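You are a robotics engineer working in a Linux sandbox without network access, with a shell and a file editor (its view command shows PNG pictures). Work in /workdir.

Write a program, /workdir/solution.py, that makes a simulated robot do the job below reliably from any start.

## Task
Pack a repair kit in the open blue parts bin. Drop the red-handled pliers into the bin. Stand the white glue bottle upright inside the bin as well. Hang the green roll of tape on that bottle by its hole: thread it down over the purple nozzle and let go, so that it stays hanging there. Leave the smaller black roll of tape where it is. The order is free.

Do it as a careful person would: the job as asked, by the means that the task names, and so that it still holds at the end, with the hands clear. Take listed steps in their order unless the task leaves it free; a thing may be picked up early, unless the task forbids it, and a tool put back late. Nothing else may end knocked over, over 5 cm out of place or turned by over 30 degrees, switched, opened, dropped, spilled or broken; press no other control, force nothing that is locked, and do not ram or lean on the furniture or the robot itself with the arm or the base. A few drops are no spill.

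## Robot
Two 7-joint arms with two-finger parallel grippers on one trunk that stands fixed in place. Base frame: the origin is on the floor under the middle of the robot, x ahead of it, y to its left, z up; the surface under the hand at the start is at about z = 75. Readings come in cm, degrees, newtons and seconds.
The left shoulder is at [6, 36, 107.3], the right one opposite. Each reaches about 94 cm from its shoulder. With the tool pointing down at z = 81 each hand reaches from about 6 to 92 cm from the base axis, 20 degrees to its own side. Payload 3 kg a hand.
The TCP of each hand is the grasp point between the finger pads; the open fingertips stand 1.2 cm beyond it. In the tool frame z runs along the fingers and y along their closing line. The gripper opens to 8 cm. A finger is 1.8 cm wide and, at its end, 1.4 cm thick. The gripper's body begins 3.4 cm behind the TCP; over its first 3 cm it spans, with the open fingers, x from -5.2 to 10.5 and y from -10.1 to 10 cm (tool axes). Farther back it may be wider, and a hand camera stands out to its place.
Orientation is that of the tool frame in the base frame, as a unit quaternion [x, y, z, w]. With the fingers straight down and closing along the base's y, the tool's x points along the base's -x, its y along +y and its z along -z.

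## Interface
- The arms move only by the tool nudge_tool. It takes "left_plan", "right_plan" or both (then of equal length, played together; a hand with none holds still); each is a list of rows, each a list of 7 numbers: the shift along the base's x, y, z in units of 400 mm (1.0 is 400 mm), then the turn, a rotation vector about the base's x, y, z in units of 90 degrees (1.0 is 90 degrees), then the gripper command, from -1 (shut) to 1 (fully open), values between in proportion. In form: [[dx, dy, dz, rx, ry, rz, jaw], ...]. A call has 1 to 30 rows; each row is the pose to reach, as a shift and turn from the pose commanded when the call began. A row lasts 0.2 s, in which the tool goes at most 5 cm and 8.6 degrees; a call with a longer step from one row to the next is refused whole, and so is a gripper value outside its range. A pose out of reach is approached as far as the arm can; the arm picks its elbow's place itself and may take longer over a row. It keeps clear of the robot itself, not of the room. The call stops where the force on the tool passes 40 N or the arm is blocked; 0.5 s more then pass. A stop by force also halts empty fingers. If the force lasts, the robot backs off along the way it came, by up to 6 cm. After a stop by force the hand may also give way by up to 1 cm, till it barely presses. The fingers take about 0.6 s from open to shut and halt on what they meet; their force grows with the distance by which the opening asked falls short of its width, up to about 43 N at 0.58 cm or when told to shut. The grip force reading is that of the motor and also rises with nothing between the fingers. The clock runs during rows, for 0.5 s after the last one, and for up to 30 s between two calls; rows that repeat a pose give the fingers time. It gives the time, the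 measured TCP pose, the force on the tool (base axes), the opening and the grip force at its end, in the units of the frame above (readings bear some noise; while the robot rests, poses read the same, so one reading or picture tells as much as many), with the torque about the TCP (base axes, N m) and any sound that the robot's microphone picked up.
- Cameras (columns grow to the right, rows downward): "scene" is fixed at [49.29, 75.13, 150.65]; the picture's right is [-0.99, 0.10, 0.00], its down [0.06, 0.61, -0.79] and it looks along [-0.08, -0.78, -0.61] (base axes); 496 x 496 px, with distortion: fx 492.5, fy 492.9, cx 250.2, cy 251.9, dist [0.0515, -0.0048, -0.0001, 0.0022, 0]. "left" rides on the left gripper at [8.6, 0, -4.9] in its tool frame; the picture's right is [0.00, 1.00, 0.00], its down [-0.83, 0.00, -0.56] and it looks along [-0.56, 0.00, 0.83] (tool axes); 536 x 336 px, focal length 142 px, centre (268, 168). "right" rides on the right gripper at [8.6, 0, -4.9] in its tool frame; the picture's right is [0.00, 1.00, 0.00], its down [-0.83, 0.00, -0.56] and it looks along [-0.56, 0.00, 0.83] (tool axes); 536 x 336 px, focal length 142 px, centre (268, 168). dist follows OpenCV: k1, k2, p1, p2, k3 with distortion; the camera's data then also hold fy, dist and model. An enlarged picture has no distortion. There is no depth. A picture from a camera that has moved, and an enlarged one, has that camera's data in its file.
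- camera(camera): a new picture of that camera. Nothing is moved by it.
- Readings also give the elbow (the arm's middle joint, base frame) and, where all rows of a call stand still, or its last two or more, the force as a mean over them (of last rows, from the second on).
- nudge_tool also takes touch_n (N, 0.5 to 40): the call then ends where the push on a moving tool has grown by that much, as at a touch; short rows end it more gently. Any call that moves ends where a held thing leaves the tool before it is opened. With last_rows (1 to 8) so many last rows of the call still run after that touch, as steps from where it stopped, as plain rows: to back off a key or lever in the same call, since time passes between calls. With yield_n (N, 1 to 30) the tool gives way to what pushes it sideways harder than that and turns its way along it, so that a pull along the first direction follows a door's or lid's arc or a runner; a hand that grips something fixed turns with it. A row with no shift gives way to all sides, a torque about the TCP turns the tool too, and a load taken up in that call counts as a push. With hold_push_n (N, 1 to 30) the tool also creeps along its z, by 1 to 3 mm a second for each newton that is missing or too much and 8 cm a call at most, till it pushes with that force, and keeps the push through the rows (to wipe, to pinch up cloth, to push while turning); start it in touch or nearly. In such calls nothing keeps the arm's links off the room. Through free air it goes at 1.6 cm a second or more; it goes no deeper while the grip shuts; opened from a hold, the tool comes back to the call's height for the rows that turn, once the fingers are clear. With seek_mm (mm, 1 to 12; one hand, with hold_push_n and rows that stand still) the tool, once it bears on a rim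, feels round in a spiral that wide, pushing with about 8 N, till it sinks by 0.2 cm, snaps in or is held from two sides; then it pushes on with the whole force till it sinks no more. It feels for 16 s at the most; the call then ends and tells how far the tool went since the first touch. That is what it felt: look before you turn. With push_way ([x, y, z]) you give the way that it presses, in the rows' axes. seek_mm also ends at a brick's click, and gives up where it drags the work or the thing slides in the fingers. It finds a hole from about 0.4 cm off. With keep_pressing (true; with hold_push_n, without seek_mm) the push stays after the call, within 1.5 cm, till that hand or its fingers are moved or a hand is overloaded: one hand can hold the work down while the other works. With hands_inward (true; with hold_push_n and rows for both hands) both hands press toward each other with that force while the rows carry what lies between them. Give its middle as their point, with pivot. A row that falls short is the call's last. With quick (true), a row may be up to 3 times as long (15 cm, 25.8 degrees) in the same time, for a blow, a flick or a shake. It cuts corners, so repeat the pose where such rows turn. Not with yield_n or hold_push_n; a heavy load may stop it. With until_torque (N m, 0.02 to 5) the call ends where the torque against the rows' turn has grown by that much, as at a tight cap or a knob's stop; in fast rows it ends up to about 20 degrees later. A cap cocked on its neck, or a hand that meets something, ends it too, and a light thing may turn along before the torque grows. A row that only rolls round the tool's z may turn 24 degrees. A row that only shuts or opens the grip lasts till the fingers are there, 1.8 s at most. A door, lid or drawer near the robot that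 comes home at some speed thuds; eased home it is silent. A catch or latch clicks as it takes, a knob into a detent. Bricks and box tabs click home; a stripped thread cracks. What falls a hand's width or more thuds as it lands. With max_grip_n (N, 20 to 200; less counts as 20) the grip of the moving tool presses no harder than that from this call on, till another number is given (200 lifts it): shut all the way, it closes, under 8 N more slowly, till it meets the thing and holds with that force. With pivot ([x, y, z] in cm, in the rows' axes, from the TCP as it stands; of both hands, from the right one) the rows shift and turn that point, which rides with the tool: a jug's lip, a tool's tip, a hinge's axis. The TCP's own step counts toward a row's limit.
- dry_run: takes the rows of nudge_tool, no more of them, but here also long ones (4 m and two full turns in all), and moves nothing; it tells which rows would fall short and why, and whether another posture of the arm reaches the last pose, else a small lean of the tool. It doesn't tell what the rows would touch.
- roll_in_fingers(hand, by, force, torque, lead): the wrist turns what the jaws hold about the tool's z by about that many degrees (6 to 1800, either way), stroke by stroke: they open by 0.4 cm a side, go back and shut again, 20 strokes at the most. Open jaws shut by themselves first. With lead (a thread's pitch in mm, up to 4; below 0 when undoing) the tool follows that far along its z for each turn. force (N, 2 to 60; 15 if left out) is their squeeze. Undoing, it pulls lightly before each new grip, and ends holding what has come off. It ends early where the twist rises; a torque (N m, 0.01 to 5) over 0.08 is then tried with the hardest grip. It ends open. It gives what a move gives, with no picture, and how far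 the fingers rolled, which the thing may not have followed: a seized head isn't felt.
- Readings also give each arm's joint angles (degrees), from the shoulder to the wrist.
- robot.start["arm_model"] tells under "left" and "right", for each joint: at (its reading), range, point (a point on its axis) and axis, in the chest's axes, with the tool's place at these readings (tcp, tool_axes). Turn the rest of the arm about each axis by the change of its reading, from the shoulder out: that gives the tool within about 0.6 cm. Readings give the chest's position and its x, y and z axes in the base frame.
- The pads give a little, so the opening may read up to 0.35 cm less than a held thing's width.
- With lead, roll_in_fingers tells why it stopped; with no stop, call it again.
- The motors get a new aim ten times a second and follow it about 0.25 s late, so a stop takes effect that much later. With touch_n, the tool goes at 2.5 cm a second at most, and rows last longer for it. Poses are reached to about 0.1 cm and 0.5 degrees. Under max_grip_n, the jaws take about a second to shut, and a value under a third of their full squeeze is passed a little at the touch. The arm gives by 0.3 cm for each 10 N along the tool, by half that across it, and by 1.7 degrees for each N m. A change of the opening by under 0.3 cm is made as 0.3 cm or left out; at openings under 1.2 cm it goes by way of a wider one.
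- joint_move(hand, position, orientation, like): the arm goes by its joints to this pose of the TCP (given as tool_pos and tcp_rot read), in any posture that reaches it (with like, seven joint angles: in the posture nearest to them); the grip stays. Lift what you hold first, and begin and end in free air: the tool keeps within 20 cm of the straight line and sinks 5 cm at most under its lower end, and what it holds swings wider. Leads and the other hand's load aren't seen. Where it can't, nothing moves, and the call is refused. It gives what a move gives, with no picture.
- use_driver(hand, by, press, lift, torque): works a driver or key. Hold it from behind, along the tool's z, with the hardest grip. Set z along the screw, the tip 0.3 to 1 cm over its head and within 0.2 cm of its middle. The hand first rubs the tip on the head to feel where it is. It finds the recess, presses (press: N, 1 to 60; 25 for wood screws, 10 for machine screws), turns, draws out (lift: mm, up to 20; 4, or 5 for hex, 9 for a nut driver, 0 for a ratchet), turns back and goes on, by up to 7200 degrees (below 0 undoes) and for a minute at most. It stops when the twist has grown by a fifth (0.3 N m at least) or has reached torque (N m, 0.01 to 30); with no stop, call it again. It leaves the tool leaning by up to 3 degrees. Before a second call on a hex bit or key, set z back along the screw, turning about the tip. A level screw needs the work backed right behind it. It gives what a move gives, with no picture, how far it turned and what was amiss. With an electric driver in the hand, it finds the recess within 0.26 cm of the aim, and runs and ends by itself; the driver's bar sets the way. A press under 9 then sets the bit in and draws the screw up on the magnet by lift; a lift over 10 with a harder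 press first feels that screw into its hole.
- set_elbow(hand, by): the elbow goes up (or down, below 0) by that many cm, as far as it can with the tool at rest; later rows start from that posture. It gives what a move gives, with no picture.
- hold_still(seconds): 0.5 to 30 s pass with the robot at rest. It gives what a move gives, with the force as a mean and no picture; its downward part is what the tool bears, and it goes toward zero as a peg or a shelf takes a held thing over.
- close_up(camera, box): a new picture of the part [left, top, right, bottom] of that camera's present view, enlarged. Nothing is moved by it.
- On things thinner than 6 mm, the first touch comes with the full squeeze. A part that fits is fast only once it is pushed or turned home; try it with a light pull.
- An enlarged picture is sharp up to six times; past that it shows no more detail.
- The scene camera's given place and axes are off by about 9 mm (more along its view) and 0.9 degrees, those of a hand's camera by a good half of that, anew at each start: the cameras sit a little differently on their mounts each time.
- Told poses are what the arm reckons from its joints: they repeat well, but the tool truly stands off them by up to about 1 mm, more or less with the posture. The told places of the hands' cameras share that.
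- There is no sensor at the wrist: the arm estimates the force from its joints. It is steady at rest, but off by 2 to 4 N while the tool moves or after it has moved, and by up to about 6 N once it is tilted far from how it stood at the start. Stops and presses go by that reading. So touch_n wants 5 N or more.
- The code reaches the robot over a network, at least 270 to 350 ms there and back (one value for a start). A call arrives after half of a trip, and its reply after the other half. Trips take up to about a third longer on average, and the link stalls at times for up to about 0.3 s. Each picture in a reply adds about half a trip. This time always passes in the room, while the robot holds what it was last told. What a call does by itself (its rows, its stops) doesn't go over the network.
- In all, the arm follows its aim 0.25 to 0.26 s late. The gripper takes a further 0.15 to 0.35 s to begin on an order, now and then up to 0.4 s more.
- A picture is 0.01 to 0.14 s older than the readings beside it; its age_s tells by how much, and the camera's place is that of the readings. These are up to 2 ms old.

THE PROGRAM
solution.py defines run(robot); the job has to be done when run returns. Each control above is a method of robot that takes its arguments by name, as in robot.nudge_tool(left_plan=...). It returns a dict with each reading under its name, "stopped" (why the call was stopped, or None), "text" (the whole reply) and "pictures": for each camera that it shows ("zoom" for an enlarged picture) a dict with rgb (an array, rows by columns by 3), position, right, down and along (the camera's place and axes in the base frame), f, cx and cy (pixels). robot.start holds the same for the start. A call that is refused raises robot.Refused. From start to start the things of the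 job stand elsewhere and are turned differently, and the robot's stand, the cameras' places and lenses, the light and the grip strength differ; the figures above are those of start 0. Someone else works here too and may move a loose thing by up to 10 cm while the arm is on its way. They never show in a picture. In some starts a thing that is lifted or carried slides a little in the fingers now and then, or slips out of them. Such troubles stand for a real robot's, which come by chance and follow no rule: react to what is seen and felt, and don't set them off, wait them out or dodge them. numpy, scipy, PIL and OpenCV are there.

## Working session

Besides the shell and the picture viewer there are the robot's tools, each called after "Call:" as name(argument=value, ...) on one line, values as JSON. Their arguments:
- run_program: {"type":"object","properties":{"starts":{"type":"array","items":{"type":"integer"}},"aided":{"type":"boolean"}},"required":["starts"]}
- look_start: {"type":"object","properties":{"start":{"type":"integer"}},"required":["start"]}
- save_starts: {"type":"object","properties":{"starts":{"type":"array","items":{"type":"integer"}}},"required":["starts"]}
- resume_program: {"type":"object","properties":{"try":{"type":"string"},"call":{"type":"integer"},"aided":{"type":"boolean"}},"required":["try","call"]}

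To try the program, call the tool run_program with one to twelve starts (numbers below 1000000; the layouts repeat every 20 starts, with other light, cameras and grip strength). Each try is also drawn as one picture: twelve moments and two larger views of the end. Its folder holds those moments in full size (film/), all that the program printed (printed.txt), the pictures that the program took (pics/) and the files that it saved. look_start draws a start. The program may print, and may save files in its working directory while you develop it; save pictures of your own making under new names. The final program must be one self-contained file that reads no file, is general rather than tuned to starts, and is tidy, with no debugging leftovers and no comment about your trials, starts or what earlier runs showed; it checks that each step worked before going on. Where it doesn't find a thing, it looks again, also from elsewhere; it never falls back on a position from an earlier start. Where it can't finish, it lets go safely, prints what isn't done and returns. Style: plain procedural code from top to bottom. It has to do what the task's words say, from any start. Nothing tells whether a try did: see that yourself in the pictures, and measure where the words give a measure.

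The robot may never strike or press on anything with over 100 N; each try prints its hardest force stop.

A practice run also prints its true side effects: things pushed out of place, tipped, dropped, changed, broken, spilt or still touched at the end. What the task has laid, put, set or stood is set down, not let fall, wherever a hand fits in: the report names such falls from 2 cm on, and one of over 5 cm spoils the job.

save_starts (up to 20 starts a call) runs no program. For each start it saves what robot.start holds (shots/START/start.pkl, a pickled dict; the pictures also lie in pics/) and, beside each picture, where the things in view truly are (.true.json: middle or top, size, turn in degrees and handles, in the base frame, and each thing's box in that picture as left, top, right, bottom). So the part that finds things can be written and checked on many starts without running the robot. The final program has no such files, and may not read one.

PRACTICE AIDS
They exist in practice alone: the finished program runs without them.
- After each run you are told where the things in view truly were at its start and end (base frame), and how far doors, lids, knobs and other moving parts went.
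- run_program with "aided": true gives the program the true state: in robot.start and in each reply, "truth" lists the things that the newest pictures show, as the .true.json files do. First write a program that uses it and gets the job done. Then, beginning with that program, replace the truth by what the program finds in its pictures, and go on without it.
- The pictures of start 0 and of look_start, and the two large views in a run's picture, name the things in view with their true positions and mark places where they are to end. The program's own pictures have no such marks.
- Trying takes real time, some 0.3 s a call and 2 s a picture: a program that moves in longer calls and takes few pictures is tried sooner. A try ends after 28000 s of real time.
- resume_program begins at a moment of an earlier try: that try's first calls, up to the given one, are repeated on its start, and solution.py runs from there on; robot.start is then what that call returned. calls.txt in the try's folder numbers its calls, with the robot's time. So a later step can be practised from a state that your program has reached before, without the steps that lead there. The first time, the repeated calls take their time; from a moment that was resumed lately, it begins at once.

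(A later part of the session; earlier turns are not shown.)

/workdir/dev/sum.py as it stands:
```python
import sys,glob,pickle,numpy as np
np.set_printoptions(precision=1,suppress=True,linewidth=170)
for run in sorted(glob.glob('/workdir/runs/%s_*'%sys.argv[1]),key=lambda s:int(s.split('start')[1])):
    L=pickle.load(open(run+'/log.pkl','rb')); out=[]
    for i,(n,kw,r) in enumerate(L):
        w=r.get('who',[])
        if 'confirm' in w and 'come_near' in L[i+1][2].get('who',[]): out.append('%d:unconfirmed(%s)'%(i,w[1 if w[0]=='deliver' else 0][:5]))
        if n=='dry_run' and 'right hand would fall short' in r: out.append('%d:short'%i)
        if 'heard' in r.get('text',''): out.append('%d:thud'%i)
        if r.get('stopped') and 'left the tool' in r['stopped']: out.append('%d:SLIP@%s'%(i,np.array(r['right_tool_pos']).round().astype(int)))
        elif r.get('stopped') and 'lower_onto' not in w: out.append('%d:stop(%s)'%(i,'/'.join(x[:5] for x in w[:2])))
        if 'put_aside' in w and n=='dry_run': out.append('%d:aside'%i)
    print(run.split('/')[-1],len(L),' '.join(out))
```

Call:
run_program(starts=[40,41,43,46,47,48,49,50,51,52,53,54], aided=true)

```text
start 40: the program ran to its end; ended at 241 s after 154 calls; force stops 0; side effects: none; picture: runs/016_start40/film.png
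truly, at the start (base frame, cm): pliers middle [79.9, -31.6, 75.6], turned -90.0 degrees; parts bin top [41.7, 14.8, 75.4], turned 173.0 degrees; glue bottle middle [53.0, -16.9, 83.7], turned -92.0 degrees; insulating tape middle [38.4, -25.8, 75.9], turned -35.0 degrees; steering wheel middle [69.6, -32.5, 90.2], turned to -0.0 degrees (shut 0.0, open 35.0); throttle trigger middle [66.9, -30.7, 87.1], turned to 0.0 degrees (shut 0.0, open 22.0); transmitter middle [65.5, -33.1, 84.6], turned -121.0 degrees; parts bin middle [41.7, 14.8, 81.2], turned 173.0 degrees; insulating tape roll middle [40.5, -33.0, 77.1], turned -90.0 degrees; steering servo middle [60.3, -20.6, 75.7], turned -68.0 degrees; servo lead middle [62.7, -18.4, 76.1]; throttle lead middle [64.7, -15.5, 77.5]; receiver middle [59.1, -16.7, 75.7], turned -78.0 degrees; switch box middle [65.8, -16.9, 75.4], turned -74.0 degrees
truly, at the end (base frame, cm): pliers middle [40.1, 17.4, 76.0], turned 9.0 degrees; parts bin top [41.7, 14.8, 75.4], turned 173.0 degrees; glue bottle middle [43.6, 9.0, 84.1], turned -113.0 degrees; insulating tape middle [43.5, 9.0, 88.4], turned -136.0 degrees; parts bin middle [41.7, 14.8, 81.2], turned 173.0 degrees; green label pack middle [58.5, 13.0, 75.8], turned -90.0 degrees; pliers handle middle [43.7, 16.3, 76.0], turned to -0.0 degrees (shut 0.0, open 19.0); gold label pack middle [64.0, 13.0, 75.8], turned -90.0 degrees; green pack lead middle [58.5, 22.5, 75.3]; gold pack lead middle [64.0, 22.5, 75.3]; green pack plug middle [58.8, 28.0, 75.3], turned 4.0 degrees; speed controller middle [67.5, -10.4, 75.6], turned -93.0 degrees; throttle lead middle [64.7, -15.5, 77.5]; red motor wire middle [69.1, -11.0, 76.5]; receiver middle [59.1, -16.7, 75.7],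 turned -78.0 degrees; load test key middle [75.7, 17.5, 77.8], slid to -0.0 (shut 0.0, open 0.2)
truly, parts that move: steering wheel turns from 0 (shut) to 35 (open) degrees: -0 at the start, -0 to -0 on the way, -0 at the end; throttle trigger turns from 0 (shut) to 22 (open) degrees: 0 at the start, 0 to 0 on the way, 0 at the end; card flap turns from -15 (shut) to 120 (open) degrees: -0 at the start, -0 to -0 on the way, -0 at the end; top amber parts case right latch turns from 0 (shut) to 90 (open) degrees: -0 at the start, -0 to -0 on the way, -0 at the end; middle amber parts case right latch turns from 0 (shut) to 90 (open) degrees: -0 at the start, -0 to -0 on the way, -0 at the end; upper clear parts case right latch turns from 0 (shut) to 90 (open) degrees: -0 at the start, -0 to -0 on the way, -0 at the end; right cabinet top row last drawer slides from 0 (shut) to 105 (open) mm: 0 at the start, 0 to 0 on the way, 0 at the end; upper clear parts case left latch turns from 0 (shut) to 90 (open) degrees: -0 at the start, -0 to -0 on the way, -0 at the end
#98 Setback: the tape slipped in the fingers

start 41: the program ran to its end; ended at 276 s after 167 calls; force stops 0; side effects: none; picture: runs/016_start41/film.png
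truly, at the start (base frame, cm): pliers middle [79.9, -21.6, 75.6], turned -90.0 degrees; parts bin top [36.7, 8.6, 75.4], turned -136.0 degrees; glue bottle middle [43.4, -11.2, 83.7], turned -155.0 degrees; insulating tape middle [34.2, -29.2, 75.9], turned 67.0 degrees; steering wheel middle [69.6, -22.5, 90.2], turned to -0.0 degrees (shut 0.0, open 35.0); transmitter middle [65.5, -23.1, 84.6], turned -121.0 degrees; parts bin middle [36.7, 8.6, 81.2], turned -136.0 degrees; top amber parts case right latch middle [82.5, -55.3, 91.1], turned to -0.0 degrees (shut 0.0, open 90.0); insulating tape roll middle [40.5, -41.9, 77.1], turned -90.0 degrees; brass pinion middle [79.5, -58.1, 87.3], turned -159.0 degrees; fresh cell middle [60.0, -54.2, 75.9], turned -90.0 degrees; fresh cell middle [60.0, -56.1, 75.9], turned -90.0 degrees; middle amber parts case right latch middle [82.3, -55.3, 85.3], turned to -0.0 degrees (shut 0.0, open 90.0); card flap middle [76.9, -43.3, 76.8], turned to -0.0 degrees (shut -15.0, open 120.0); brass pinion middle [82.7, -58.3, 87.3], turned 179.0 degrees; cell tray middle [60.0, -57.0, 75.9], turned -90.0 degrees
truly, at the end (base frame, cm): pliers middle [32.4, 8.1, 76.0], turned 52.0 degrees; parts bin top [36.7, 8.6, 75.4], turned -136.0 degrees; glue bottle middle [41.1, 6.2, 84.1], turned 125.0 degrees; insulating tape middle [41.1, 6.3, 88.4], turned 15.0 degrees; parts bin middle [36.7, 8.6, 81.2], turned -136.0 degrees; pliers handle middle [35.8, 9.7, 76.0], turned to -0.0 degrees (shut 0.0, open 19.0); throttle lead middle [64.7, -5.5, 77.5]; receiver middle [59.1, -6.7, 75.7], turned -78.0 degrees; green label pack middle [58.5, 23.0, 75.8], turned -90.0 degrees; servo lead middle [62.7, -8.4, 76.1]; speed controller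 middle [67.5, -0.4, 75.6], turned -93.0 degrees; red motor wire middle [69.1, -1.0, 76.5]; steering servo middle [60.3, -10.6, 75.7], turned -68.0 degrees; steering trim knob middle [63.9, -23.8, 92.9], turned to -0.0 degrees (shut -120.0, open 120.0); controller power lead middle [69.5, -2.0, 76.2]; gold label pack middle [64.0, 23.0, 75.8], turned -90.0 degrees
truly, parts that move: steering wheel turns from 0 (shut) to 35 (open) degrees: -0 at the start, -0 to -0 on the way, -0 at the end; top amber parts case right latch turns from 0 (shut) to 90 (open) degrees: -0 at the start, -0 to -0 on the way, -0 at the end; middle amber parts case right latch turns from 0 (shut) to 90 (open) degrees: -0 at the start, -0 to -0 on the way, -0 at the end; card flap turns from -15 (shut) to 120 (open) degrees: -0 at the start, -0 to -0 on the way, -0 at the end; throttle trigger turns from 0 (shut) to 22 (open) degrees: 0 at the start, 0 to 0 on the way, 0 at the end; top amber parts case lid turns from 0 (shut) to 115 (open) degrees: -0 at the start, -0 to -0 on the way, -0 at the end; upper clear parts case left latch turns from 0 (shut) to 90 (open) degrees: -0 at the start, -0 to -0 on the way, -0 at the end; pliers handle turns from 0 (shut) to 19 (open) degrees: -0 at the start, -0 to -0 on the way, -0 at the end
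#111 Setback: the tape slipped in the fingers

start 43: the program ran to its end; ended at 205 s after 120 calls; force stops 0; side effects: none; picture: runs/016_start43/film.png
truly, at the start (base frame, cm): pliers middle [79.9, -26.6, 75.6], turned -90.0 degrees; parts bin top [40.0, 31.5, 75.4], turned 15.0 degrees; glue bottle middle [52.6, -5.9, 83.7], turned -170.0 degrees; insulating tape middle [51.0, -15.3, 75.9], turned 20.0 degrees; steering wheel middle [69.6, -27.5, 90.2], turned to -0.0 degrees (shut 0.0, open 35.0); transmitter middle [65.5, -28.1, 84.6], turned -121.0 degrees; green label pack middle [58.5, 18.0, 75.8], turned -90.0 degrees; parts bin middle [40.0, 31.5, 81.2], turned 15.0 degrees; steering servo middle [60.3, -15.6, 75.7], turned -68.0 degrees; gold label pack middle [64.0, 18.0, 75.8], turned -90.0 degrees; insulating tape roll middle [40.5, -30.0, 77.1], turned -90.0 degrees; throttle lead middle [64.7, -10.5, 77.5]; green pack lead middle [58.5, 27.5, 75.3]; servo lead middle [62.7, -13.4, 76.1]
truly, at the end (base frame, cm): pliers middle [37.6, 34.2, 76.0], turned 25.0 degrees; parts bin top [40.0, 31.5, 75.4], turned 15.0 degrees; glue bottle middle [44.0, 26.3, 84.1], turned 140.0 degrees; insulating tape middle [44.1, 26.4, 88.4], turned 0.0 degrees; parts bin middle [40.0, 31.5, 81.2], turned 15.0 degrees; green label pack middle [58.5, 18.0, 75.8], turned -90.0 degrees; green pack lead middle [58.5, 27.5, 75.3]; pliers handle middle [41.4, 34.1, 76.0], turned to -0.0 degrees (shut 0.0, open 19.0); gold label pack middle [64.0, 18.0, 75.8], turned -90.0 degrees; gold pack lead middle [64.0, 27.5, 75.3]; load test key middle [75.7, 22.5, 77.8], slid to -0.0 (shut 0.0, open 0.2); charger start key middle [76.9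, 37.3, 80.0], slid to -0.0 (shut 0.0, open 0.2); pack checker middle [78.0, 22.5, 76.5], turned -90.0 degrees; charge current dial middle [76.9, 41.8, 80.6], turned to -0.0 degrees (shut -60.0, open 60.0); pack charger middle [79.5, 38.0, 77.6], turned -90.0 degrees; speed controller middle [67.5, -5.4, 75.6], turned -93.0 degrees
truly, parts that move: steering wheel turns from 0 (shut) to 35 (open) degrees: -0 at the start, -0 to -0 on the way, -0 at the end; throttle trigger turns from 0 (shut) to 22 (open) degrees: 0 at the start, 0 to 0 on the way, 0 at the end; top amber parts case right latch turns from 0 (shut) to 90 (open) degrees: -0 at the start, -0 to -0 on the way, -0 at the end; card flap turns from -15 (shut) to 120 (open) degrees: -0 at the start, -0 to -0 on the way, -0 at the end; middle amber parts case right latch turns from 0 (shut) to 90 (open) degrees: -0 at the start, -0 to -0 on the way, -0 at the end; top amber parts case lid turns from 0 (shut) to 115 (open) degrees: -0 at the start, -0 to -0 on the way, -0 at the end; bottom amber parts case right latch turns from 0 (shut) to 90 (open) degrees: -0 at the start, -0 to -0 on the way, -0 at the end; upper clear parts case left latch turns from 0 (shut) to 90 (open) degrees: -0 at the start, -0 to -0 on the way, -0 at the end

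start 46: the program ran to its end; ended at 253 s after 153 calls; force stops 0; side effects: none; picture: runs/016_start46/film.png
truly, at the start (base frame, cm): pliers middle [74.9, -21.6, 75.6], turned -90.0 degrees; parts bin top [36.9, 5.6, 75.4], turned 173.0 degrees; glue bottle middle [45.9, -18.9, 83.7], turned 123.0 degrees; insulating tape middle [41.1, -33.1, 75.9], turned 33.0 degrees; brake knob middle [56.6, -27.6, 90.9], turned to -0.0 degrees (shut -120.0, open 120.0); steering rate knob middle [57.8, -25.7, 91.9], turned to -0.0 degrees (shut -120.0, open 120.0); throttle rate knob middle [59.4, -26.7, 91.9], turned to -0.0 degrees (shut -120.0, open 120.0); steering trim knob middle [58.9, -23.8, 92.9], turned to -0.0 degrees (shut -120.0, open 120.0); throttle trim knob middle [60.6, -24.7, 92.9], turned to -0.0 degrees (shut -120.0, open 120.0); insulating tape roll middle [35.5, -41.5, 77.1], turned -90.0 degrees; steering wheel middle [64.6, -22.5, 90.2], turned to -0.0 degrees (shut 0.0, open 35.0); transmitter middle [60.5, -23.0, 84.6], turned -121.0 degrees; fresh cell middle [55.0, -54.1, 75.9], turned -90.0 degrees; fresh cell middle [55.0, -56.0, 75.9], turned -90.0 degrees; 34 mm spur gear middle [92.0, 15.2, 97.7], turned -89.0 degrees; cell tray middle [55.0, -57.0, 75.9], turned -90.0 degrees
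truly, at the end (base frame, cm): pliers middle [35.2, 8.7, 76.0], turned 5.0 degrees; parts bin top [36.9, 5.6, 75.4], turned 173.0 degrees; glue bottle middle [39.0, 1.4, 84.1], turned 63.0 degrees; insulating tape middle [39.0, 1.4, 88.4], turned -12.0 degrees; parts bin middle [36.9, 5.6, 81.2], turned 173.0 degrees; steering trim knob middle [58.9, -23.8, 92.9], turned to -0.0 degrees (shut -120.0, open 120.0); steering rate knob middle [57.8, -25.7, 91.9], turned to -0.0 degrees (shut -120.0, open 120.0); throttle trim knob middle [60.6, -24.7, 92.9], turned to -0.0 degrees (shut -120.0, open 120.0); pliers handle middle [38.7, 7.3, 76.0], turned to -0.0 degrees (shut 0.0, open 19.0); throttle lead middle [59.7, -5.5, 77.5]; throttle trigger middle [61.9, -20.6, 87.1], turned to 0.0 degrees (shut 0.0, open 22.0); receiver middle [54.1, -6.7, 75.7], turned -78.0 degrees; throttle rate knob middle [59.4, -26.7, 91.9], turned to -0.0 degrees (shut -120.0, open 120.0); brake knob middle [56.6, -27.6, 90.9], turned to -0.0 degrees (shut -120.0, open 120.0); servo lead middle [57.7, -8.4, 76.1]; steering servo middle [55.3, -10.5, 75.7], turned -68.0 degrees
truly, parts that move: brake knob turns from -120 (shut) to 120 (open) degrees: -0 at the start, -0 to -0 on the way, -0 at the end; steering rate knob turns from -120 (shut) to 120 (open) degrees: -0 at the start, -0 to -0 on the way, -0 at the end; throttle rate knob turns from -120 (shut) to 120 (open) degrees: -0 at the start, -0 to -0 on the way, -0 at the end; steering trim knob turns from -120 (shut) to 120 (open) degrees: -0 at the start, -0 to -0 on the way, -0 at the end; throttle trim knob turns from -120 (shut) to 120 (open) degrees: -0 at the start, -0 to -0 on the way, -0 at the end; steering wheel turns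 from 0 (shut) to 35 (open) degrees: -0 at the start, -0 to -0 on the way, -0 at the end; throttle trigger turns from 0 (shut) to 22 (open) degrees: 0 at the start, 0 to 0 on the way, 0 at the end; top amber parts case right latch turns from 0 (shut) to 90 (open) degrees: -0 at the start, -0 to -0 on the way, -0 at the end
#96 Setback: the tape slipped in the fingers

start 47: the program ran to its end; ended at 201 s after 120 calls; force stops 0; side effects: none; picture: runs/016_start47/film.png
truly, at the start (base frame, cm): pliers middle [79.9, -31.6, 75.6], turned -90.0 degrees; glue bottle middle [52.7, -31.5, 83.7], turned -65.0 degrees; insulating tape middle [49.7, -42.8, 75.9], turned 125.0 degrees; micro servo middle [97.1, 10.9, 97.9], turned -91.0 degrees; shock absorber middle [96.5, 17.8, 98.0], turned 5.0 degrees; 34 mm spur gear middle [97.0, 5.2, 97.7], turned -89.0 degrees; shock absorber middle [96.8, 0.0, 98.0], turned -2.0 degrees; shock absorber middle [96.6, 11.9, 93.7], turned 0.0 degrees; insulating tape roll middle [40.5, -47.5, 77.1], turned -90.0 degrees; shock absorber middle [97.4, -2.1, 98.0], turned 1.0 degrees; micro servo middle [97.2, 4.9, 93.7], turned -86.0 degrees; left cabinet top row second drawer middle [100.7, 11.0, 98.5], slid to 0.0 (shut 0.0, open 10.5); 36 mm spur gear middle [96.8, 17.2, 93.5], turned -89.0 degrees; left cabinet top row third drawer middle [100.8, 5.0, 98.5], slid to 0.0 (shut 0.0, open 10.5); left cabinet top row first drawer middle [100.6, 17.0, 98.5], slid to 0.0 (shut 0.0, open 10.5); transmitter middle [65.5, -33.0, 84.6], turned -121.0 degrees
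truly, at the end (base frame, cm): pliers middle [41.9, 18.4, 76.0], turned -22.0 degrees; parts bin top [41.8, 15.2, 75.4], turned 139.0 degrees; glue bottle middle [41.0, 9.9, 84.1], turned 45.0 degrees; insulating tape middle [41.0, 10.0, 88.4], turned 114.0 degrees; parts bin middle [41.8, 15.2, 81.2], turned 139.0 degrees; pliers handle middle [44.4, 15.6, 76.0], turned to -0.0 degrees (shut 0.0, open 19.0); green label pack middle [58.5, 13.0, 75.8], turned -90.0 degrees; gold label pack middle [64.0, 13.0, 75.8], turned -90.0 degrees; green pack lead middle [58.4, 22.5, 75.3]; gold pack lead middle [63.9, 22.5, 75.3]; load test key middle [75.7, 17.5, 77.8], slid to -0.0 (shut 0.0, open 0.2); speed controller middle [67.5, -10.4, 75.6], turned -93.0 degrees; throttle lead middle [64.7, -15.5, 77.5]; red motor wire middle [69.1, -10.9, 76.5]; receiver middle [59.1, -16.7, 75.7], turned -78.0 degrees; controller power lead middle [69.5, -12.0, 76.2]
truly, parts that move: left cabinet top row second drawer slides from 0 (shut) to 105 (open) mm: 0 at the start, 0 to 0 on the way, 0 at the end; left cabinet top row third drawer slides from 0 (shut) to 105 (open) mm: 0 at the start, 0 to 0 on the way, 0 at the end; left cabinet top row first drawer slides from 0 (shut) to 105 (open) mm: 0 at the start, 0 to 0 on the way, 0 at the end; steering wheel turns from 0 (shut) to 35 (open) degrees: -0 at the start, -0 to -0 on the way, -0 at the end; throttle trigger turns from 0 (shut) to 22 (open) degrees: 0 at the start, 0 to 0 on the way, 0 at the end; card flap turns from -15 (shut) to 120 (open) degrees: -0 at the start, -0 to -0 on the way, -0 at the end; top amber parts case right latch turns from 0 (shut) to 90 (open) degrees: -0 at the start, -0 to -0 on the way, -0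 at the end; middle amber parts case right latch turns from 0 (shut) to 90 (open) degrees: -0 at the start, -0 to -0 on the way, -0 at the end

start 48: the program ran to its end; ended at 382 s after 224 calls; force stops 0; side effects: header card was pushed out of place; picture: runs/016_start48/film.png
truly, at the start (base frame, cm): pliers middle [84.9, -21.6, 75.6], turned -90.0 degrees; parts bin top [43.5, 13.5, 75.4], turned -25.0 degrees; glue bottle middle [42.3, -8.6, 83.7], turned 179.0 degrees; insulating tape middle [50.9, -20.6, 75.9], turned 18.0 degrees; brake knob middle [66.6, -27.6, 90.9], turned to -0.0 degrees (shut -120.0, open 120.0); steering rate knob middle [67.8, -25.7, 91.9], turned to -0.0 degrees (shut -120.0, open 120.0); steering trim knob middle [68.9, -23.8, 92.9], turned to -0.0 degrees (shut -120.0, open 120.0); throttle rate knob middle [69.4, -26.7, 91.9], turned to -0.0 degrees (shut -120.0, open 120.0); throttle trim knob middle [70.6, -24.7, 92.9], turned to -0.0 degrees (shut -120.0, open 120.0); steering wheel middle [74.6, -22.5, 90.2], turned to -0.0 degrees (shut 0.0, open 35.0); green label pack middle [63.5, 23.0, 75.8], turned -90.0 degrees; transmitter middle [70.5, -23.0, 84.6], turned -121.0 degrees; parts bin middle [43.5, 13.5, 81.2], turned -25.0 degrees; throttle trigger middle [71.9, -20.6, 87.1], turned to 0.0 degrees (shut 0.0, open 22.0); gold label pack middle [69.0, 23.0, 75.8], turned -90.0 degrees; green pack lead middle [63.4, 32.5, 75.3]
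truly, at the end (base frame, cm): pliers middle [44.5, 15.4, 76.0], turned 110.0 degrees; parts bin top [43.5, 13.5, 75.4], turned -25.0 degrees; glue bottle middle [43.2, 8.1, 84.1], turned -133.0 degrees; insulating tape middle [43.3, 8.1, 88.4], turned 175.0 degrees; parts bin middle [43.5, 13.5, 81.2], turned -25.0 degrees; pliers handle middle [41.7, 18.0, 76.0], turned to -0.0 degrees (shut 0.0, open 19.0); receiver middle [64.1, -6.7, 75.7], turned -78.0 degrees; throttle lead middle [69.7, -5.5, 77.5]; green label pack middle [63.5, 23.0, 75.8], turned -90.0 degrees; steering servo middle [65.3, -10.5, 75.7], turned -68.0 degrees; steering trim knob middle [68.9, -23.8, 92.9], turned to -0.0 degrees (shut -120.0, open 120.0); speed controller middle [72.5, -0.4, 75.6], turned -93.0 degrees; red motor wire middle [74.1, -0.9, 76.5]; switch lead middle [72.2, -4.3, 75.5]; switch box middle [70.8, -6.9, 75.4], turned -74.0 degrees; controller power lead middle [74.5, -2.0, 76.2]
truly, parts that move: brake knob turns from -120 (shut) to 120 (open) degrees: -0 at the start, -0 to -0 on the way, -0 at the end; steering rate knob turns from -120 (shut) to 120 (open) degrees: -0 at the start, -0 to -0 on the way, -0 at the end; steering trim knob turns from -120 (shut) to 120 (open) degrees: -0 at the start, -0 to -0 on the way, -0 at the end; throttle rate knob turns from -120 (shut) to 120 (open) degrees: -0 at the start, -0 to -0 on the way, -0 at the end; throttle trim knob turns from -120 (shut) to 120 (open) degrees: -0 at the start, -0 to -0 on the way, -0 at the end; steering wheel turns from 0 (shut) to 35 (open) degrees: -0 at the start, -0 to -0 on the way, -0 at the end; throttle trigger turns from 0 (shut) to 22 (open) degrees: 0 at the start, 0 to 0 on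 the way, 0 at the end; top amber parts case right latch turns from 0 (shut) to 90 (open) degrees: -0 at the start, -0 to -0 on the way, -0 at the end
#36 Setback: the pliers slipped in the fingers
#59 Setback: the pliers slipped in the fingers
#108 Setback: the bottle slipped in the fingers
#166 Setback: the tape slipped in the fingers

start 49: the program ran to its end; ended at 277 s after 164 calls; force stops 0; side effects: none; picture: runs/016_start49/film.png
truly, at the start (base frame, cm): pliers middle [79.9, -31.6, 75.6], turned -90.0 degrees; parts bin top [40.9, 13.7, 75.4], turned 22.0 degrees; glue bottle middle [42.8, -15.6, 83.7], turned 21.0 degrees; insulating tape middle [33.6, -35.6, 75.9], turned 109.0 degrees; throttle rate knob middle [64.4, -36.7, 91.9], turned to -0.0 degrees (shut -120.0, open 120.0); steering wheel middle [69.6, -32.5, 90.2], turned to -0.0 degrees (shut 0.0, open 35.0); transmitter middle [65.5, -33.0, 84.6], turned -121.0 degrees; micro servo middle [97.1, 10.9, 97.9], turned -91.0 degrees; shock absorber middle [96.5, 17.8, 98.0], turned 5.0 degrees; 34 mm spur gear middle [97.0, 5.2, 97.7], turned -89.0 degrees; insulating tape roll middle [40.5, -52.1, 77.1], turned -90.0 degrees; steering servo middle [60.3, -20.5, 75.7], turned -68.0 degrees; shock absorber middle [96.6, 11.9, 93.7], turned 0.0 degrees; micro servo middle [97.2, 4.9, 93.7], turned -86.0 degrees; left cabinet top row second drawer middle [100.7, 11.0, 98.5], slid to 0.0 (shut 0.0, open 10.5); gold label pack middle [64.0, 13.0, 75.8], turned -90.0 degrees
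truly, at the end (base frame, cm): pliers middle [43.3, 12.0, 76.0], turned -155.0 degrees; parts bin top [40.9, 13.7, 75.4], turned 22.0 degrees; glue bottle middle [36.9, 17.9, 84.1], turned -49.0 degrees; insulating tape middle [36.9, 18.0, 88.4], turned 89.0 degrees; parts bin middle [40.9, 13.7, 81.2], turned 22.0 degrees; pliers handle middle [39.5, 12.1, 76.0], turned to -0.0 degrees (shut 0.0, open 19.0); green label pack middle [58.5, 13.0, 75.8], turned -90.0 degrees; green pack lead middle [58.4, 22.5, 75.3]; gold label pack middle [64.0, 13.0, 75.8], turned -90.0 degrees; gold pack lead middle [63.9, 22.5, 75.3]; load test key middle [75.7, 17.5, 77.8], slid to -0.0 (shut 0.0, open 0.2); charger start key middle [76.9, 32.3, 80.0], slid to -0.0 (shut 0.0, open 0.2); pack checker middle [78.0, 17.5, 76.5], turned -90.0 degrees
truly, parts that move: throttle rate knob turns from -120 (shut) to 120 (open) degrees: -0 at the start, -0 to -0 on the way, -0 at the end; steering wheel turns from 0 (shut) to 35 (open) degrees: -0 at the start, -0 to -0 on the way, -0 at the end; left cabinet top row second drawer slides from 0 (shut) to 105 (open) mm: 0 at the start, 0 to 0 on the way, 0 at the end; top amber parts case right latch turns from 0 (shut) to 90 (open) degrees: -0 at the start, -0 to -0 on the way, -0 at the end; pliers handle turns from 0 (shut) to 19 (open) degrees: -0 at the start, -0 to -0 on the way, -0 at the end; card flap turns from -15 (shut) to 120 (open) degrees: -0 at the start, -0 to -0 on the way, -0 at the end; throttle trigger turns from 0 (shut) to 22 (open) degrees: 0 at the start, 0 to 0 on the way, 0 at the end; middle amber parts case right latch turns from 0 (shut) to 90 (open) degrees: -0 at the start, -0 to -0 on the way, -0 at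 the end
#36 Setback: the pliers slipped in the fingers
#56 Setback: the pliers slipped in the fingers
#84 Setback: the pliers slipped in the fingers

start 50: the program ran to its end; ended at 199 s after 120 calls; force stops 0; side effects: none; picture: runs/016_start50/film.png
truly, at the start (base frame, cm): pliers middle [74.9, -31.6, 75.6], turned -90.0 degrees; parts bin top [37.6, 4.8, 75.4], turned -98.0 degrees; glue bottle middle [31.3, -25.6, 83.7], turned 70.0 degrees; insulating tape middle [45.4, -29.6, 75.9], turned 51.0 degrees; steering trim knob middle [58.9, -33.8, 92.9], turned to -0.0 degrees (shut -120.0, open 120.0); steering wheel middle [64.6, -32.5, 90.2], turned to -0.0 degrees (shut 0.0, open 35.0); transmitter middle [60.5, -33.0, 84.6], turned -121.0 degrees; insulating tape roll middle [32.0, -44.0, 77.1], turned -90.0 degrees; parts bin middle [37.6, 4.8, 81.2], turned -98.0 degrees; green label pack middle [53.5, 13.0, 75.8], turned -90.0 degrees; gold label pack middle [59.0, 13.0, 75.8], turned -90.0 degrees; 34 mm spur gear middle [92.0, 5.2, 97.7], turned -89.0 degrees; steering servo middle [55.3, -20.5, 75.7], turned -68.0 degrees; micro servo middle [92.1, 10.9, 97.9], turned -91.0 degrees; shock absorber middle [91.5, 17.8, 98.0], turned 5.0 degrees
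truly, at the end (base frame, cm): pliers middle [34.5, 1.8, 76.0], turned 96.0 degrees; parts bin top [37.6, 4.8, 75.4], turned -97.0 degrees; glue bottle middle [42.8, 6.2, 84.1], turned -10.0 degrees; insulating tape middle [42.8, 6.3, 88.4], turned 0.0 degrees; parts bin middle [37.6, 4.8, 81.2], turned -97.0 degrees; green label pack middle [53.5, 13.0, 75.8], turned -90.0 degrees; gold label pack middle [59.0, 13.0, 75.8], turned -90.0 degrees; pliers handle middle [35.8, 5.3, 76.0], turned to -0.0 degrees (shut 0.0, open 19.0); throttle lead middle [59.7, -15.5, 77.5]; green pack lead middle [53.4, 22.5, 75.3]; speed controller middle [62.5, -10.4, 75.6], turned -93.0 degrees; red motor wire middle [64.1, -10.9, 76.5]; controller power lead middle [64.5, -12.0, 76.2]; gold pack lead middle [58.9, 22.5, 75.3]; receiver middle [54.1, -16.7, 75.7], turned -78.0 degrees; load test key middle [70.7, 17.5, 77.8], slid to -0.0 (shut 0.0, open 0.2)
truly, parts that move: steering trim knob turns from -120 (shut) to 120 (open) degrees: -0 at the start, -0 to -0 on the way, -0 at the end; steering wheel turns from 0 (shut) to 35 (open) degrees: -0 at the start, -0 to -0 on the way, -0 at the end; load test key slides from 0 (shut) to 2 (open) mm: -0 at the start, -0 to -0 on the way, -0 at the end; throttle trigger turns from 0 (shut) to 22 (open) degrees: 0 at the start, 0 to 0 on the way, 0 at the end; top amber parts case right latch turns from 0 (shut) to 90 (open) degrees: -0 at the start, -0 to -0 on the way, -0 at the end; card flap turns from -15 (shut) to 120 (open) degrees: -0 at the start, -0 to -0 on the way, -0 at the end; middle amber parts case right latch turns from 0 (shut) to 90 (open) degrees: -0 at the start, -0 to -0 on the way, -0 at the end; upper clear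 parts case right latch turns from 0 (shut) to 90 (open) degrees: -0 at the start, -0 to -0 on the way, -0 at the end

start 51: the program ran to its end; ended at 207 s after 120 calls; force stops 0; side effects: none; picture: runs/016_start51/film.png
truly, at the start (base frame, cm): pliers middle [79.9, -26.6, 75.6], turned -90.0 degrees; parts bin top [42.9, 30.1, 75.4], turned 171.0 degrees; glue bottle middle [50.7, -1.2, 83.7], turned -141.0 degrees; insulating tape middle [40.4, -23.0, 75.9], turned -81.0 degrees; steering trim knob middle [63.9, -28.8, 92.9], turned to -0.0 degrees (shut -120.0, open 120.0); throttle trim knob middle [65.6, -29.7, 92.9], turned to -0.0 degrees (shut -120.0, open 120.0); steering rate knob middle [62.8, -30.7, 91.9], turned to -0.0 degrees (shut -120.0, open 120.0); steering wheel middle [69.6, -27.5, 90.2], turned to -0.0 degrees (shut 0.0, open 35.0); throttle trigger middle [66.9, -25.6, 87.1], turned to 0.0 degrees (shut 0.0, open 22.0); transmitter middle [65.5, -28.0, 84.6], turned -121.0 degrees; throttle lead middle [64.7, -10.5, 77.5]; steering servo middle [60.3, -15.5, 75.7], turned -68.0 degrees; servo lead middle [62.7, -13.4, 76.1]; receiver middle [59.1, -11.7, 75.7], turned -78.0 degrees; parts bin middle [42.9, 30.1, 81.2], turned 171.0 degrees; switch box middle [65.8, -11.9, 75.4], turned -74.0 degrees
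truly, at the end (base frame, cm): pliers middle [41.4, 32.9, 76.0], turned 13.0 degrees; parts bin top [42.9, 30.1, 75.4], turned 171.0 degrees; glue bottle middle [45.1, 24.4, 84.1], turned -111.0 degrees; insulating tape middle [45.1, 24.3, 88.4], turned -163.0 degrees; parts bin middle [42.9, 30.1, 81.2], turned 171.0 degrees; green label pack middle [58.5, 18.0, 75.8], turned -90.0 degrees; green pack lead middle [58.4, 27.5, 75.3]; pliers handle middle [45.1, 32.0, 76.0], turned to -0.0 degrees (shut 0.0, open 19.0); gold label pack middle [64.0, 18.0, 75.8], turned -90.0 degrees; gold pack lead middle [63.9, 27.5, 75.3]; load test key middle [75.7, 22.5, 77.8], slid to -0.0 (shut 0.0, open 0.2); pack checker middle [78.0, 22.5, 76.5], turned -90.0 degrees; charger start key middle [76.9, 37.3, 80.0], slid to -0.0 (shut 0.0, open 0.2); charge current dial middle [76.9, 41.8, 80.6], turned to -0.0 degrees (shut -60.0, open 60.0); speed controller middle [67.5, -5.4, 75.6], turned -93.0 degrees; pack charger middle [79.5, 38.0, 77.6], turned -90.0 degrees
truly, parts that move: steering trim knob turns from -120 (shut) to 120 (open) degrees: -0 at the start, -0 to -0 on the way, -0 at the end; throttle trim knob turns from -120 (shut) to 120 (open) degrees: -0 at the start, -0 to -0 on the way, -0 at the end; steering rate knob turns from -120 (shut) to 120 (open) degrees: -0 at the start, -0 to -0 on the way, -0 at the end; steering wheel turns from 0 (shut) to 35 (open) degrees: -0 at the start, -0 to -0 on the way, -0 at the end; throttle trigger turns from 0 (shut) to 22 (open) degrees: 0 at the start, 0 to 0 on the way, 0 at the end; top amber parts case right latch turns from 0 (shut) to 90 (open) degrees: -0 at the start, -0 to -0 on the way, -0 at the end;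 card flap turns from -15 (shut) to 120 (open) degrees: -0 at the start, -0 to -0 on the way, -0 at the end; middle amber parts case right latch turns from 0 (shut) to 90 (open) degrees: -0 at the start, -0 to -0 on the way, -0 at the end

start 52: the program ran to its end; ended at 201 s after 120 calls; force stops 0; side effects: none; picture: runs/016_start52/film.png
truly, at the start (base frame, cm): pliers middle [79.9, -26.6, 75.6], turned -90.0 degrees; parts bin top [37.2, 12.7, 75.4], turned 159.0 degrees; glue bottle middle [51.4, -10.2, 83.7], turned -87.0 degrees; insulating tape middle [43.7, -20.4, 75.9], turned 71.0 degrees; steering trim knob middle [63.9, -28.8, 92.9], turned to -0.0 degrees (shut -120.0, open 120.0); throttle trim knob middle [65.6, -29.7, 92.9], turned to -0.0 degrees (shut -120.0, open 120.0); steering wheel middle [69.6, -27.5, 90.2], turned to -0.0 degrees (shut 0.0, open 35.0); throttle trigger middle [66.9, -25.6, 87.1], turned to 0.0 degrees (shut 0.0, open 22.0); transmitter middle [65.5, -28.0, 84.6], turned -121.0 degrees; micro servo middle [97.1, 15.9, 97.9], turned -91.0 degrees; 34 mm spur gear middle [97.0, 10.2, 97.7], turned -89.0 degrees; load test key middle [75.7, 22.5, 77.8], slid to -0.0 (shut 0.0, open 0.2); gold label pack middle [64.0, 18.0, 75.8], turned -90.0 degrees; 36 mm spur gear middle [96.8, 22.2, 93.5], turned -89.0 degrees; green label pack middle [58.5, 18.0, 75.8], turned -90.0 degrees; shock absorber middle [96.8, 5.0, 98.0], turned -2.0 degrees
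truly, at the end (base frame, cm): pliers middle [38.3, 14.2, 78.0], turned -84.0 degrees; parts bin top [37.5, 12.5, 75.4], turned 160.0 degrees; glue bottle middle [38.8, 19.0, 84.1], turned -7.0 degrees; insulating tape middle [38.8, 19.2, 88.4], turned 19.0 degrees; parts bin middle [37.5, 12.5, 81.2], turned 160.0 degrees; pliers handle middle [37.1, 11.1, 76.3], turned to -0.0 degrees (shut 0.0, open 19.0); green label pack middle [58.5, 18.0, 75.8], turned -90.0 degrees; green pack lead middle [58.4, 27.5, 75.3]; gold label pack middle [64.0, 18.0, 75.8], turned -90.0 degrees; green pack plug middle [58.8, 33.0, 75.3], turned 4.0 degrees; gold pack lead middle [63.9, 27.5, 75.3]; gold pack plug middle [64.3, 33.0, 75.3], turned 4.0 degrees; load test key middle [75.7, 22.5, 77.8], slid to -0.0 (shut 0.0, open 0.2); bind loop middle [62.6, -11.2, 78.3]; pack checker middle [78.0, 22.5, 76.5], turned -90.0 degrees; speed controller middle [67.5, -5.4, 75.6], turned -93.0 degrees
truly, parts that move: steering trim knob turns from -120 (shut) to 120 (open) degrees: -0 at the start, -0 to -0 on the way, -0 at the end; throttle trim knob turns from -120 (shut) to 120 (open) degrees: -0 at the start, -0 to -0 on the way, -0 at the end; steering wheel turns from 0 (shut) to 35 (open) degrees: -0 at the start, -0 to -0 on the way, -0 at the end; throttle trigger turns from 0 (shut) to 22 (open) degrees: 0 at the start, 0 to 0 on the way, 0 at the end; load test key slides from 0 (shut) to 2 (open) mm: -0 at the start, -0 to -0 on the way, -0 at the end; top amber parts case right latch turns from 0 (shut) to 90 (open) degrees: -0 at the start, -0 to -0 on the way, -0 at the end; middle amber parts case right latch turns from 0 (shut) to 90 (open) degrees: -0 at the start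, -0 to -0 on the way, -0 at the end; top amber parts case lid turns from 0 (shut) to 115 (open) degrees: -0 at the start, -0 to -0 on the way, -0 at the end

start 53: the program ran to its end; ended at 251 s after 145 calls; force stops 0; side effects: none; picture: runs/016_start53/film.png
truly, at the start (base frame, cm): pliers middle [84.9, -21.6, 75.6], turned -90.0 degrees; parts bin top [44.1, 11.8, 75.4], turned 113.0 degrees; glue bottle middle [34.9, -22.3, 83.7], turned 50.0 degrees; insulating tape middle [48.6, -23.9, 75.9], turned 116.0 degrees; steering wheel middle [74.6, -22.5, 90.2], turned to -0.0 degrees (shut 0.0, open 35.0); transmitter middle [70.5, -23.1, 84.6], turned -121.0 degrees; insulating tape roll middle [45.5, -42.8, 77.1], turned -90.0 degrees; parts bin middle [44.1, 11.8, 81.2], turned 113.0 degrees
truly, at the end (base frame, cm): pliers middle [45.6, 15.8, 76.0], turned -56.0 degrees; parts bin top [44.1, 11.8, 75.4], turned 113.0 degrees; glue bottle middle [40.0, 8.4, 84.1], turned -10.0 degrees; insulating tape middle [40.1, 8.4, 88.4], turned 57.0 degrees; parts bin middle [44.1, 11.8, 81.2], turned 113.0 degrees; pliers handle middle [46.1, 12.1, 76.0], turned to -0.0 degrees (shut 0.0, open 19.0); receiver middle [64.1, -6.7, 75.7], turned -78.0 degrees; green label pack middle [63.5, 23.0, 75.8], turned -90.0 degrees; throttle lead middle [69.7, -5.5, 77.5]; steering servo middle [65.3, -10.6, 75.7], turned -68.0 degrees; servo lead middle [67.7, -8.4, 76.1]; speed controller middle [72.5, -0.4, 75.6], turned -93.0 degrees; red motor wire middle [74.1, -1.0, 76.5]; gold label pack middle [69.0, 23.0, 75.8], turned -90.0 degrees; switch box middle [70.8, -6.9, 75.4], turned -74.0 degrees; switch lead middle [72.2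, -4.4, 75.5]
truly, parts that move: steering wheel turns from 0 (shut) to 35 (open) degrees: -0 at the start, -0 to -0 on the way, -0 at the end; top amber parts case right latch turns from 0 (shut) to 90 (open) degrees: -0 at the start, -0 to -0 on the way, -0 at the end; card flap turns from -15 (shut) to 120 (open) degrees: -0 at the start, -0 to -0 on the way, -0 at the end; middle amber parts case right latch turns from 0 (shut) to 90 (open) degrees: -0 at the start, -0 to -0 on the way, -0 at the end; pliers handle turns from 0 (shut) to 19 (open) degrees: -0 at the start, -0 to -0 on the way, -0 at the end; upper clear parts case left latch turns from 0 (shut) to 90 (open) degrees: -0 at the start, -0 to -0 on the way, -0 at the end; lower clear parts case left latch turns from 0 (shut) to 90 (open) degrees: -0 at the start, -0 to -0 on the way, -0 at the end; throttle trim knob turns from -120 (shut) to 120 (open) degrees: -0 at the start, -0 to -0 on the way, -0 at the end
#38 Setback: the pliers slipped in the fingers

start 54: the program ran to its end; ended at 908 s after 574 calls; force stops 0; side effects: none; picture: runs/016_start54/film.png
truly, at the start (base frame, cm): pliers middle [84.9, -21.6, 75.6], turned -90.0 degrees; parts bin top [46.1, 20.9, 75.4], turned 82.0 degrees; glue bottle middle [56.7, 1.4, 83.7], turned 19.0 degrees; insulating tape middle [54.3, -15.4, 75.9], turned -38.0 degrees; steering wheel middle [74.6, -22.5, 90.2], turned to -0.0 degrees (shut 0.0, open 35.0); throttle trigger middle [71.9, -20.6, 87.1], turned to 0.0 degrees (shut 0.0, open 22.0); transmitter middle [70.5, -23.0, 84.6], turned -121.0 degrees; parts bin middle [46.1, 20.9, 81.2], turned 82.0 degrees; green label pack middle [63.5, 23.0, 75.8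], turned -90.0 degrees; steering servo middle [65.3, -10.5, 75.7], turned -68.0 degrees; servo lead middle [67.7, -8.4, 76.1]; green pack lead middle [63.4, 32.5, 75.3]; throttle lead middle [69.7, -5.5, 77.5]; gold label pack middle [69.0, 23.0, 75.8], turned -90.0 degrees; receiver middle [64.1, -6.7, 75.7], turned -78.0 degrees; spare bind loop middle [71.9, -9.3, 75.1]
truly, at the end (base frame, cm): pliers middle [42.8, 19.0, 76.0], turned 79.0 degrees; parts bin top [46.1, 20.9, 75.4], turned 82.0 degrees; glue bottle middle [51.7, 21.7, 84.1], turned 49.0 degrees; insulating tape middle [51.0, -1.0, 75.9], turned -14.0 degrees; parts bin middle [46.1, 20.9, 81.2], turned 82.0 degrees; pliers handle middle [45.1, 22.0, 76.0], turned to -0.0 degrees (shut 0.0, open 19.0); bind loop middle [67.6, -6.2, 78.3]; receiver middle [64.1, -6.7, 75.7], turned -78.0 degrees; throttle lead middle [69.7, -5.5, 77.5]; steering servo middle [65.3, -10.5, 75.7], turned -68.0 degrees; servo lead middle [67.7, -8.4, 76.1]; throttle trigger middle [71.9, -20.6, 87.1], turned to 0.0 degrees (shut 0.0, open 22.0); green label pack middle [63.5, 23.0, 75.8], turned -90.0 degrees; switch box middle [70.8, -6.9, 75.4], turned -74.0 degrees; speed controller middle [72.5, -0.4, 75.6], turned -93.0 degrees; red motor wire middle [74.1, -0.9, 76.5]
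truly, parts that move: steering wheel turns from 0 (shut) to 35 (open) degrees: -0 at the start, -0 to -0 on the way, -0 at the end; throttle trigger turns from 0 (shut) to 22 (open) degrees: 0 at the start, 0 to 0 on the way, 0 at the end; pliers handle turns from 0 (shut) to 19 (open) degrees: -0 at the start, -0 to -0 on the way, -0 at the end; top amber parts case right latch turns from 0 (shut) to 90 (open) degrees: -0 at the start, -0 to -0 on the way, -0 at the end; card flap turns from -15 (shut) to 120 (open) degrees: -0 at the start, -0 to -0 on the way, -0 at the end; middle amber parts case right latch turns from 0 (shut) to 90 (open) degrees: -0 at the start, -0 to -0 on the way, -0 at the end; upper clear parts case left latch turns from 0 (shut) to 90 (open) degrees: -0 at the start, -0 to -0 on the way, -0 at the end; lower clear parts case left latch turns from 0 (shut) to 90 (open) degrees: -0 at the start, -0 to -0 on the way, -0 at the end
#99 Setback: the arm fell short of its aim
#101 Setback: the arm fell short of its aim
#140 Setback: the arm fell short of its aim
#142 Setback: the arm fell short of its aim
#181 Setback: the arm fell short of its aim
#183 Setback: the arm fell short of its aim
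#222 Setback: the arm fell short of its aim
#224 Setback: the arm fell short of its aim
#263 Setback: the arm fell short of its aim
#265 Setback: the arm fell short of its aim
#304 Setback: the arm fell short of its aim
#306 Setback: the arm fell short of its aim
#345 Setback: the arm fell short of its aim
#347 Setback: the arm fell short of its aim
#386 Setback: the arm fell short of its aim
#388 Setback: the arm fell short of its aim
#427 Setback: the arm fell short of its aim
#429 Setback: the arm fell short of its aim
#468 Setback: the arm fell short of its aim
#470 Setback: the arm fell short of its aim
#509 Setback: the arm fell short of its aim
#511 Setback: the arm fell short of its aim
#550 Setback: the arm fell short of its aim
#552 Setback: the arm fell short of its aim
#575 Not done: the tape does not hang on the bottle
```

```bash
cd /workdir; python3 dev/sum.py 016; cat dev/sh.py; python3 dev/sh.py runs/016_start54 60 104 2>&1 | cut -c1-260
```

```text
016_start40 155 96:SLIP@[ 39 -21  82]
016_start41 168 29:unconfirmed(pick_) 109:SLIP@[ 39 -16  87]
016_start43 121 
016_start46 154 94:SLIP@[ 42 -33  84]
016_start47 121 
016_start48 225 34:SLIP@[ 83 -30  88] 57:thud 57:SLIP@[ 82 -34  88] 106:SLIP@[42 -9 95] 164:thud 164:SLIP@[47 -6 91]
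016_start49 165 34:thud 34:SLIP@[ 79 -36  94] 54:SLIP@[ 80 -38  84] 82:thud 82:SLIP@[41 13 89]
016_start50 121 
016_start51 121 
016_start52 121 
016_start53 146 36:thud 36:SLIP@[52  4 95]
016_start54 575 101:aside 142:aside 183:aside 224:aside 265:aside 306:aside 347:aside 388:aside 429:aside 470:aside 511:aside 552:aside
import sys,glob,pickle,numpy as np
from scipy.spatial.transform import Rotation as Rot
np.set_printoptions(precision=1,suppress=True,linewidth=170)
run=glob.glob(f'/workdir/runs/{sys.argv[1]}')[0]; a=int(sys.argv[2]) if len(sys.argv)>2 else 0; b=int(sys.argv[3]) if len(sys.argv)>3 else 9999
L=pickle.load(open(run+'/log.pkl','rb')); last={}; K={}
N={'pliers':'pliers','glue bottle':'bottle','insulating tape':'tape','parts bin':'bin'}
for i,(n,kw,r) in enumerate(L):
    s=''
    for k,v in (r.get('known') or {}).items():
        if k!='mount' and (k not in K or abs(K[k]-v).max()>1e-6): s+=' %s=%s'%(k,np.round(v[:3,3],2).tolist())+('t%.0f'%np.degrees(np.arccos(min(1,v[2,2]))) if k!='held' else '')
        K[k]=v
    if n=='nudge_tool':
        e=Rot.from_matrix(Rot.from_quat(r['right_tcp_rot']).as_matrix()@np.diag([-1,1,-1.])).as_euler('ZYX',degrees=True)
        s=' t%.0f %s %s w%.2f Fz%.0f'%(r['time_s'],np.array(r['right_tool_pos']),e.round().astype(int),r['right_gripper_width'],r['right_force'][2])+s
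    if n=='dry_run' and 'right hand would fall short' in r: s+=' SHORT '+str(r['right hand would fall short'])[:120]
    if r.get('stopped'): s+=' STOP '+r['stopped'][-60:]
    if 'heard' in r.get('text',''): s+=' '+[l for l in r['text'].split('\n') if 'heard' in l][0][:30]
    for t in r.get('truth') or []:
        if t['name'] in N and 'centre' in t:
            c=np.array(t['centre']+[t['tilt']/5])
            if t['name'] in last and np.linalg.norm(c-last[t['name']])>.3 and n!='nudge_tool': s+=' T:%s%s y%d t%d'%(N[t['name']],c[:3],t['yaw'],t['tilt'])
            if n!='nudge_tool': last[t['name']]=c
    if r.get('printed'): s+=' PRINT '+str(r['printed'])[:100]
    if a<=i<=b and s: print(i,n[:3],'/'.join(w[:6] for w in r.get('who',[])[:3]),s)
Traceback (most recent call last):
  File "/workdir/dev/sh.py", line 4, in <module>
    run=glob.glob(f'/workdir/runs/{sys.argv[1]}')[0]; a=int(sys.argv[2]) if len(sys.argv)>2 else 0; b=int(sys.argv[3]) if len(sys.argv)>3 else 9999
        ~~~~~~~~~~~~~~~~~~~~~~~~~~~~~~~~~~~~~~~~~^^^
IndexError: list index out of range
```

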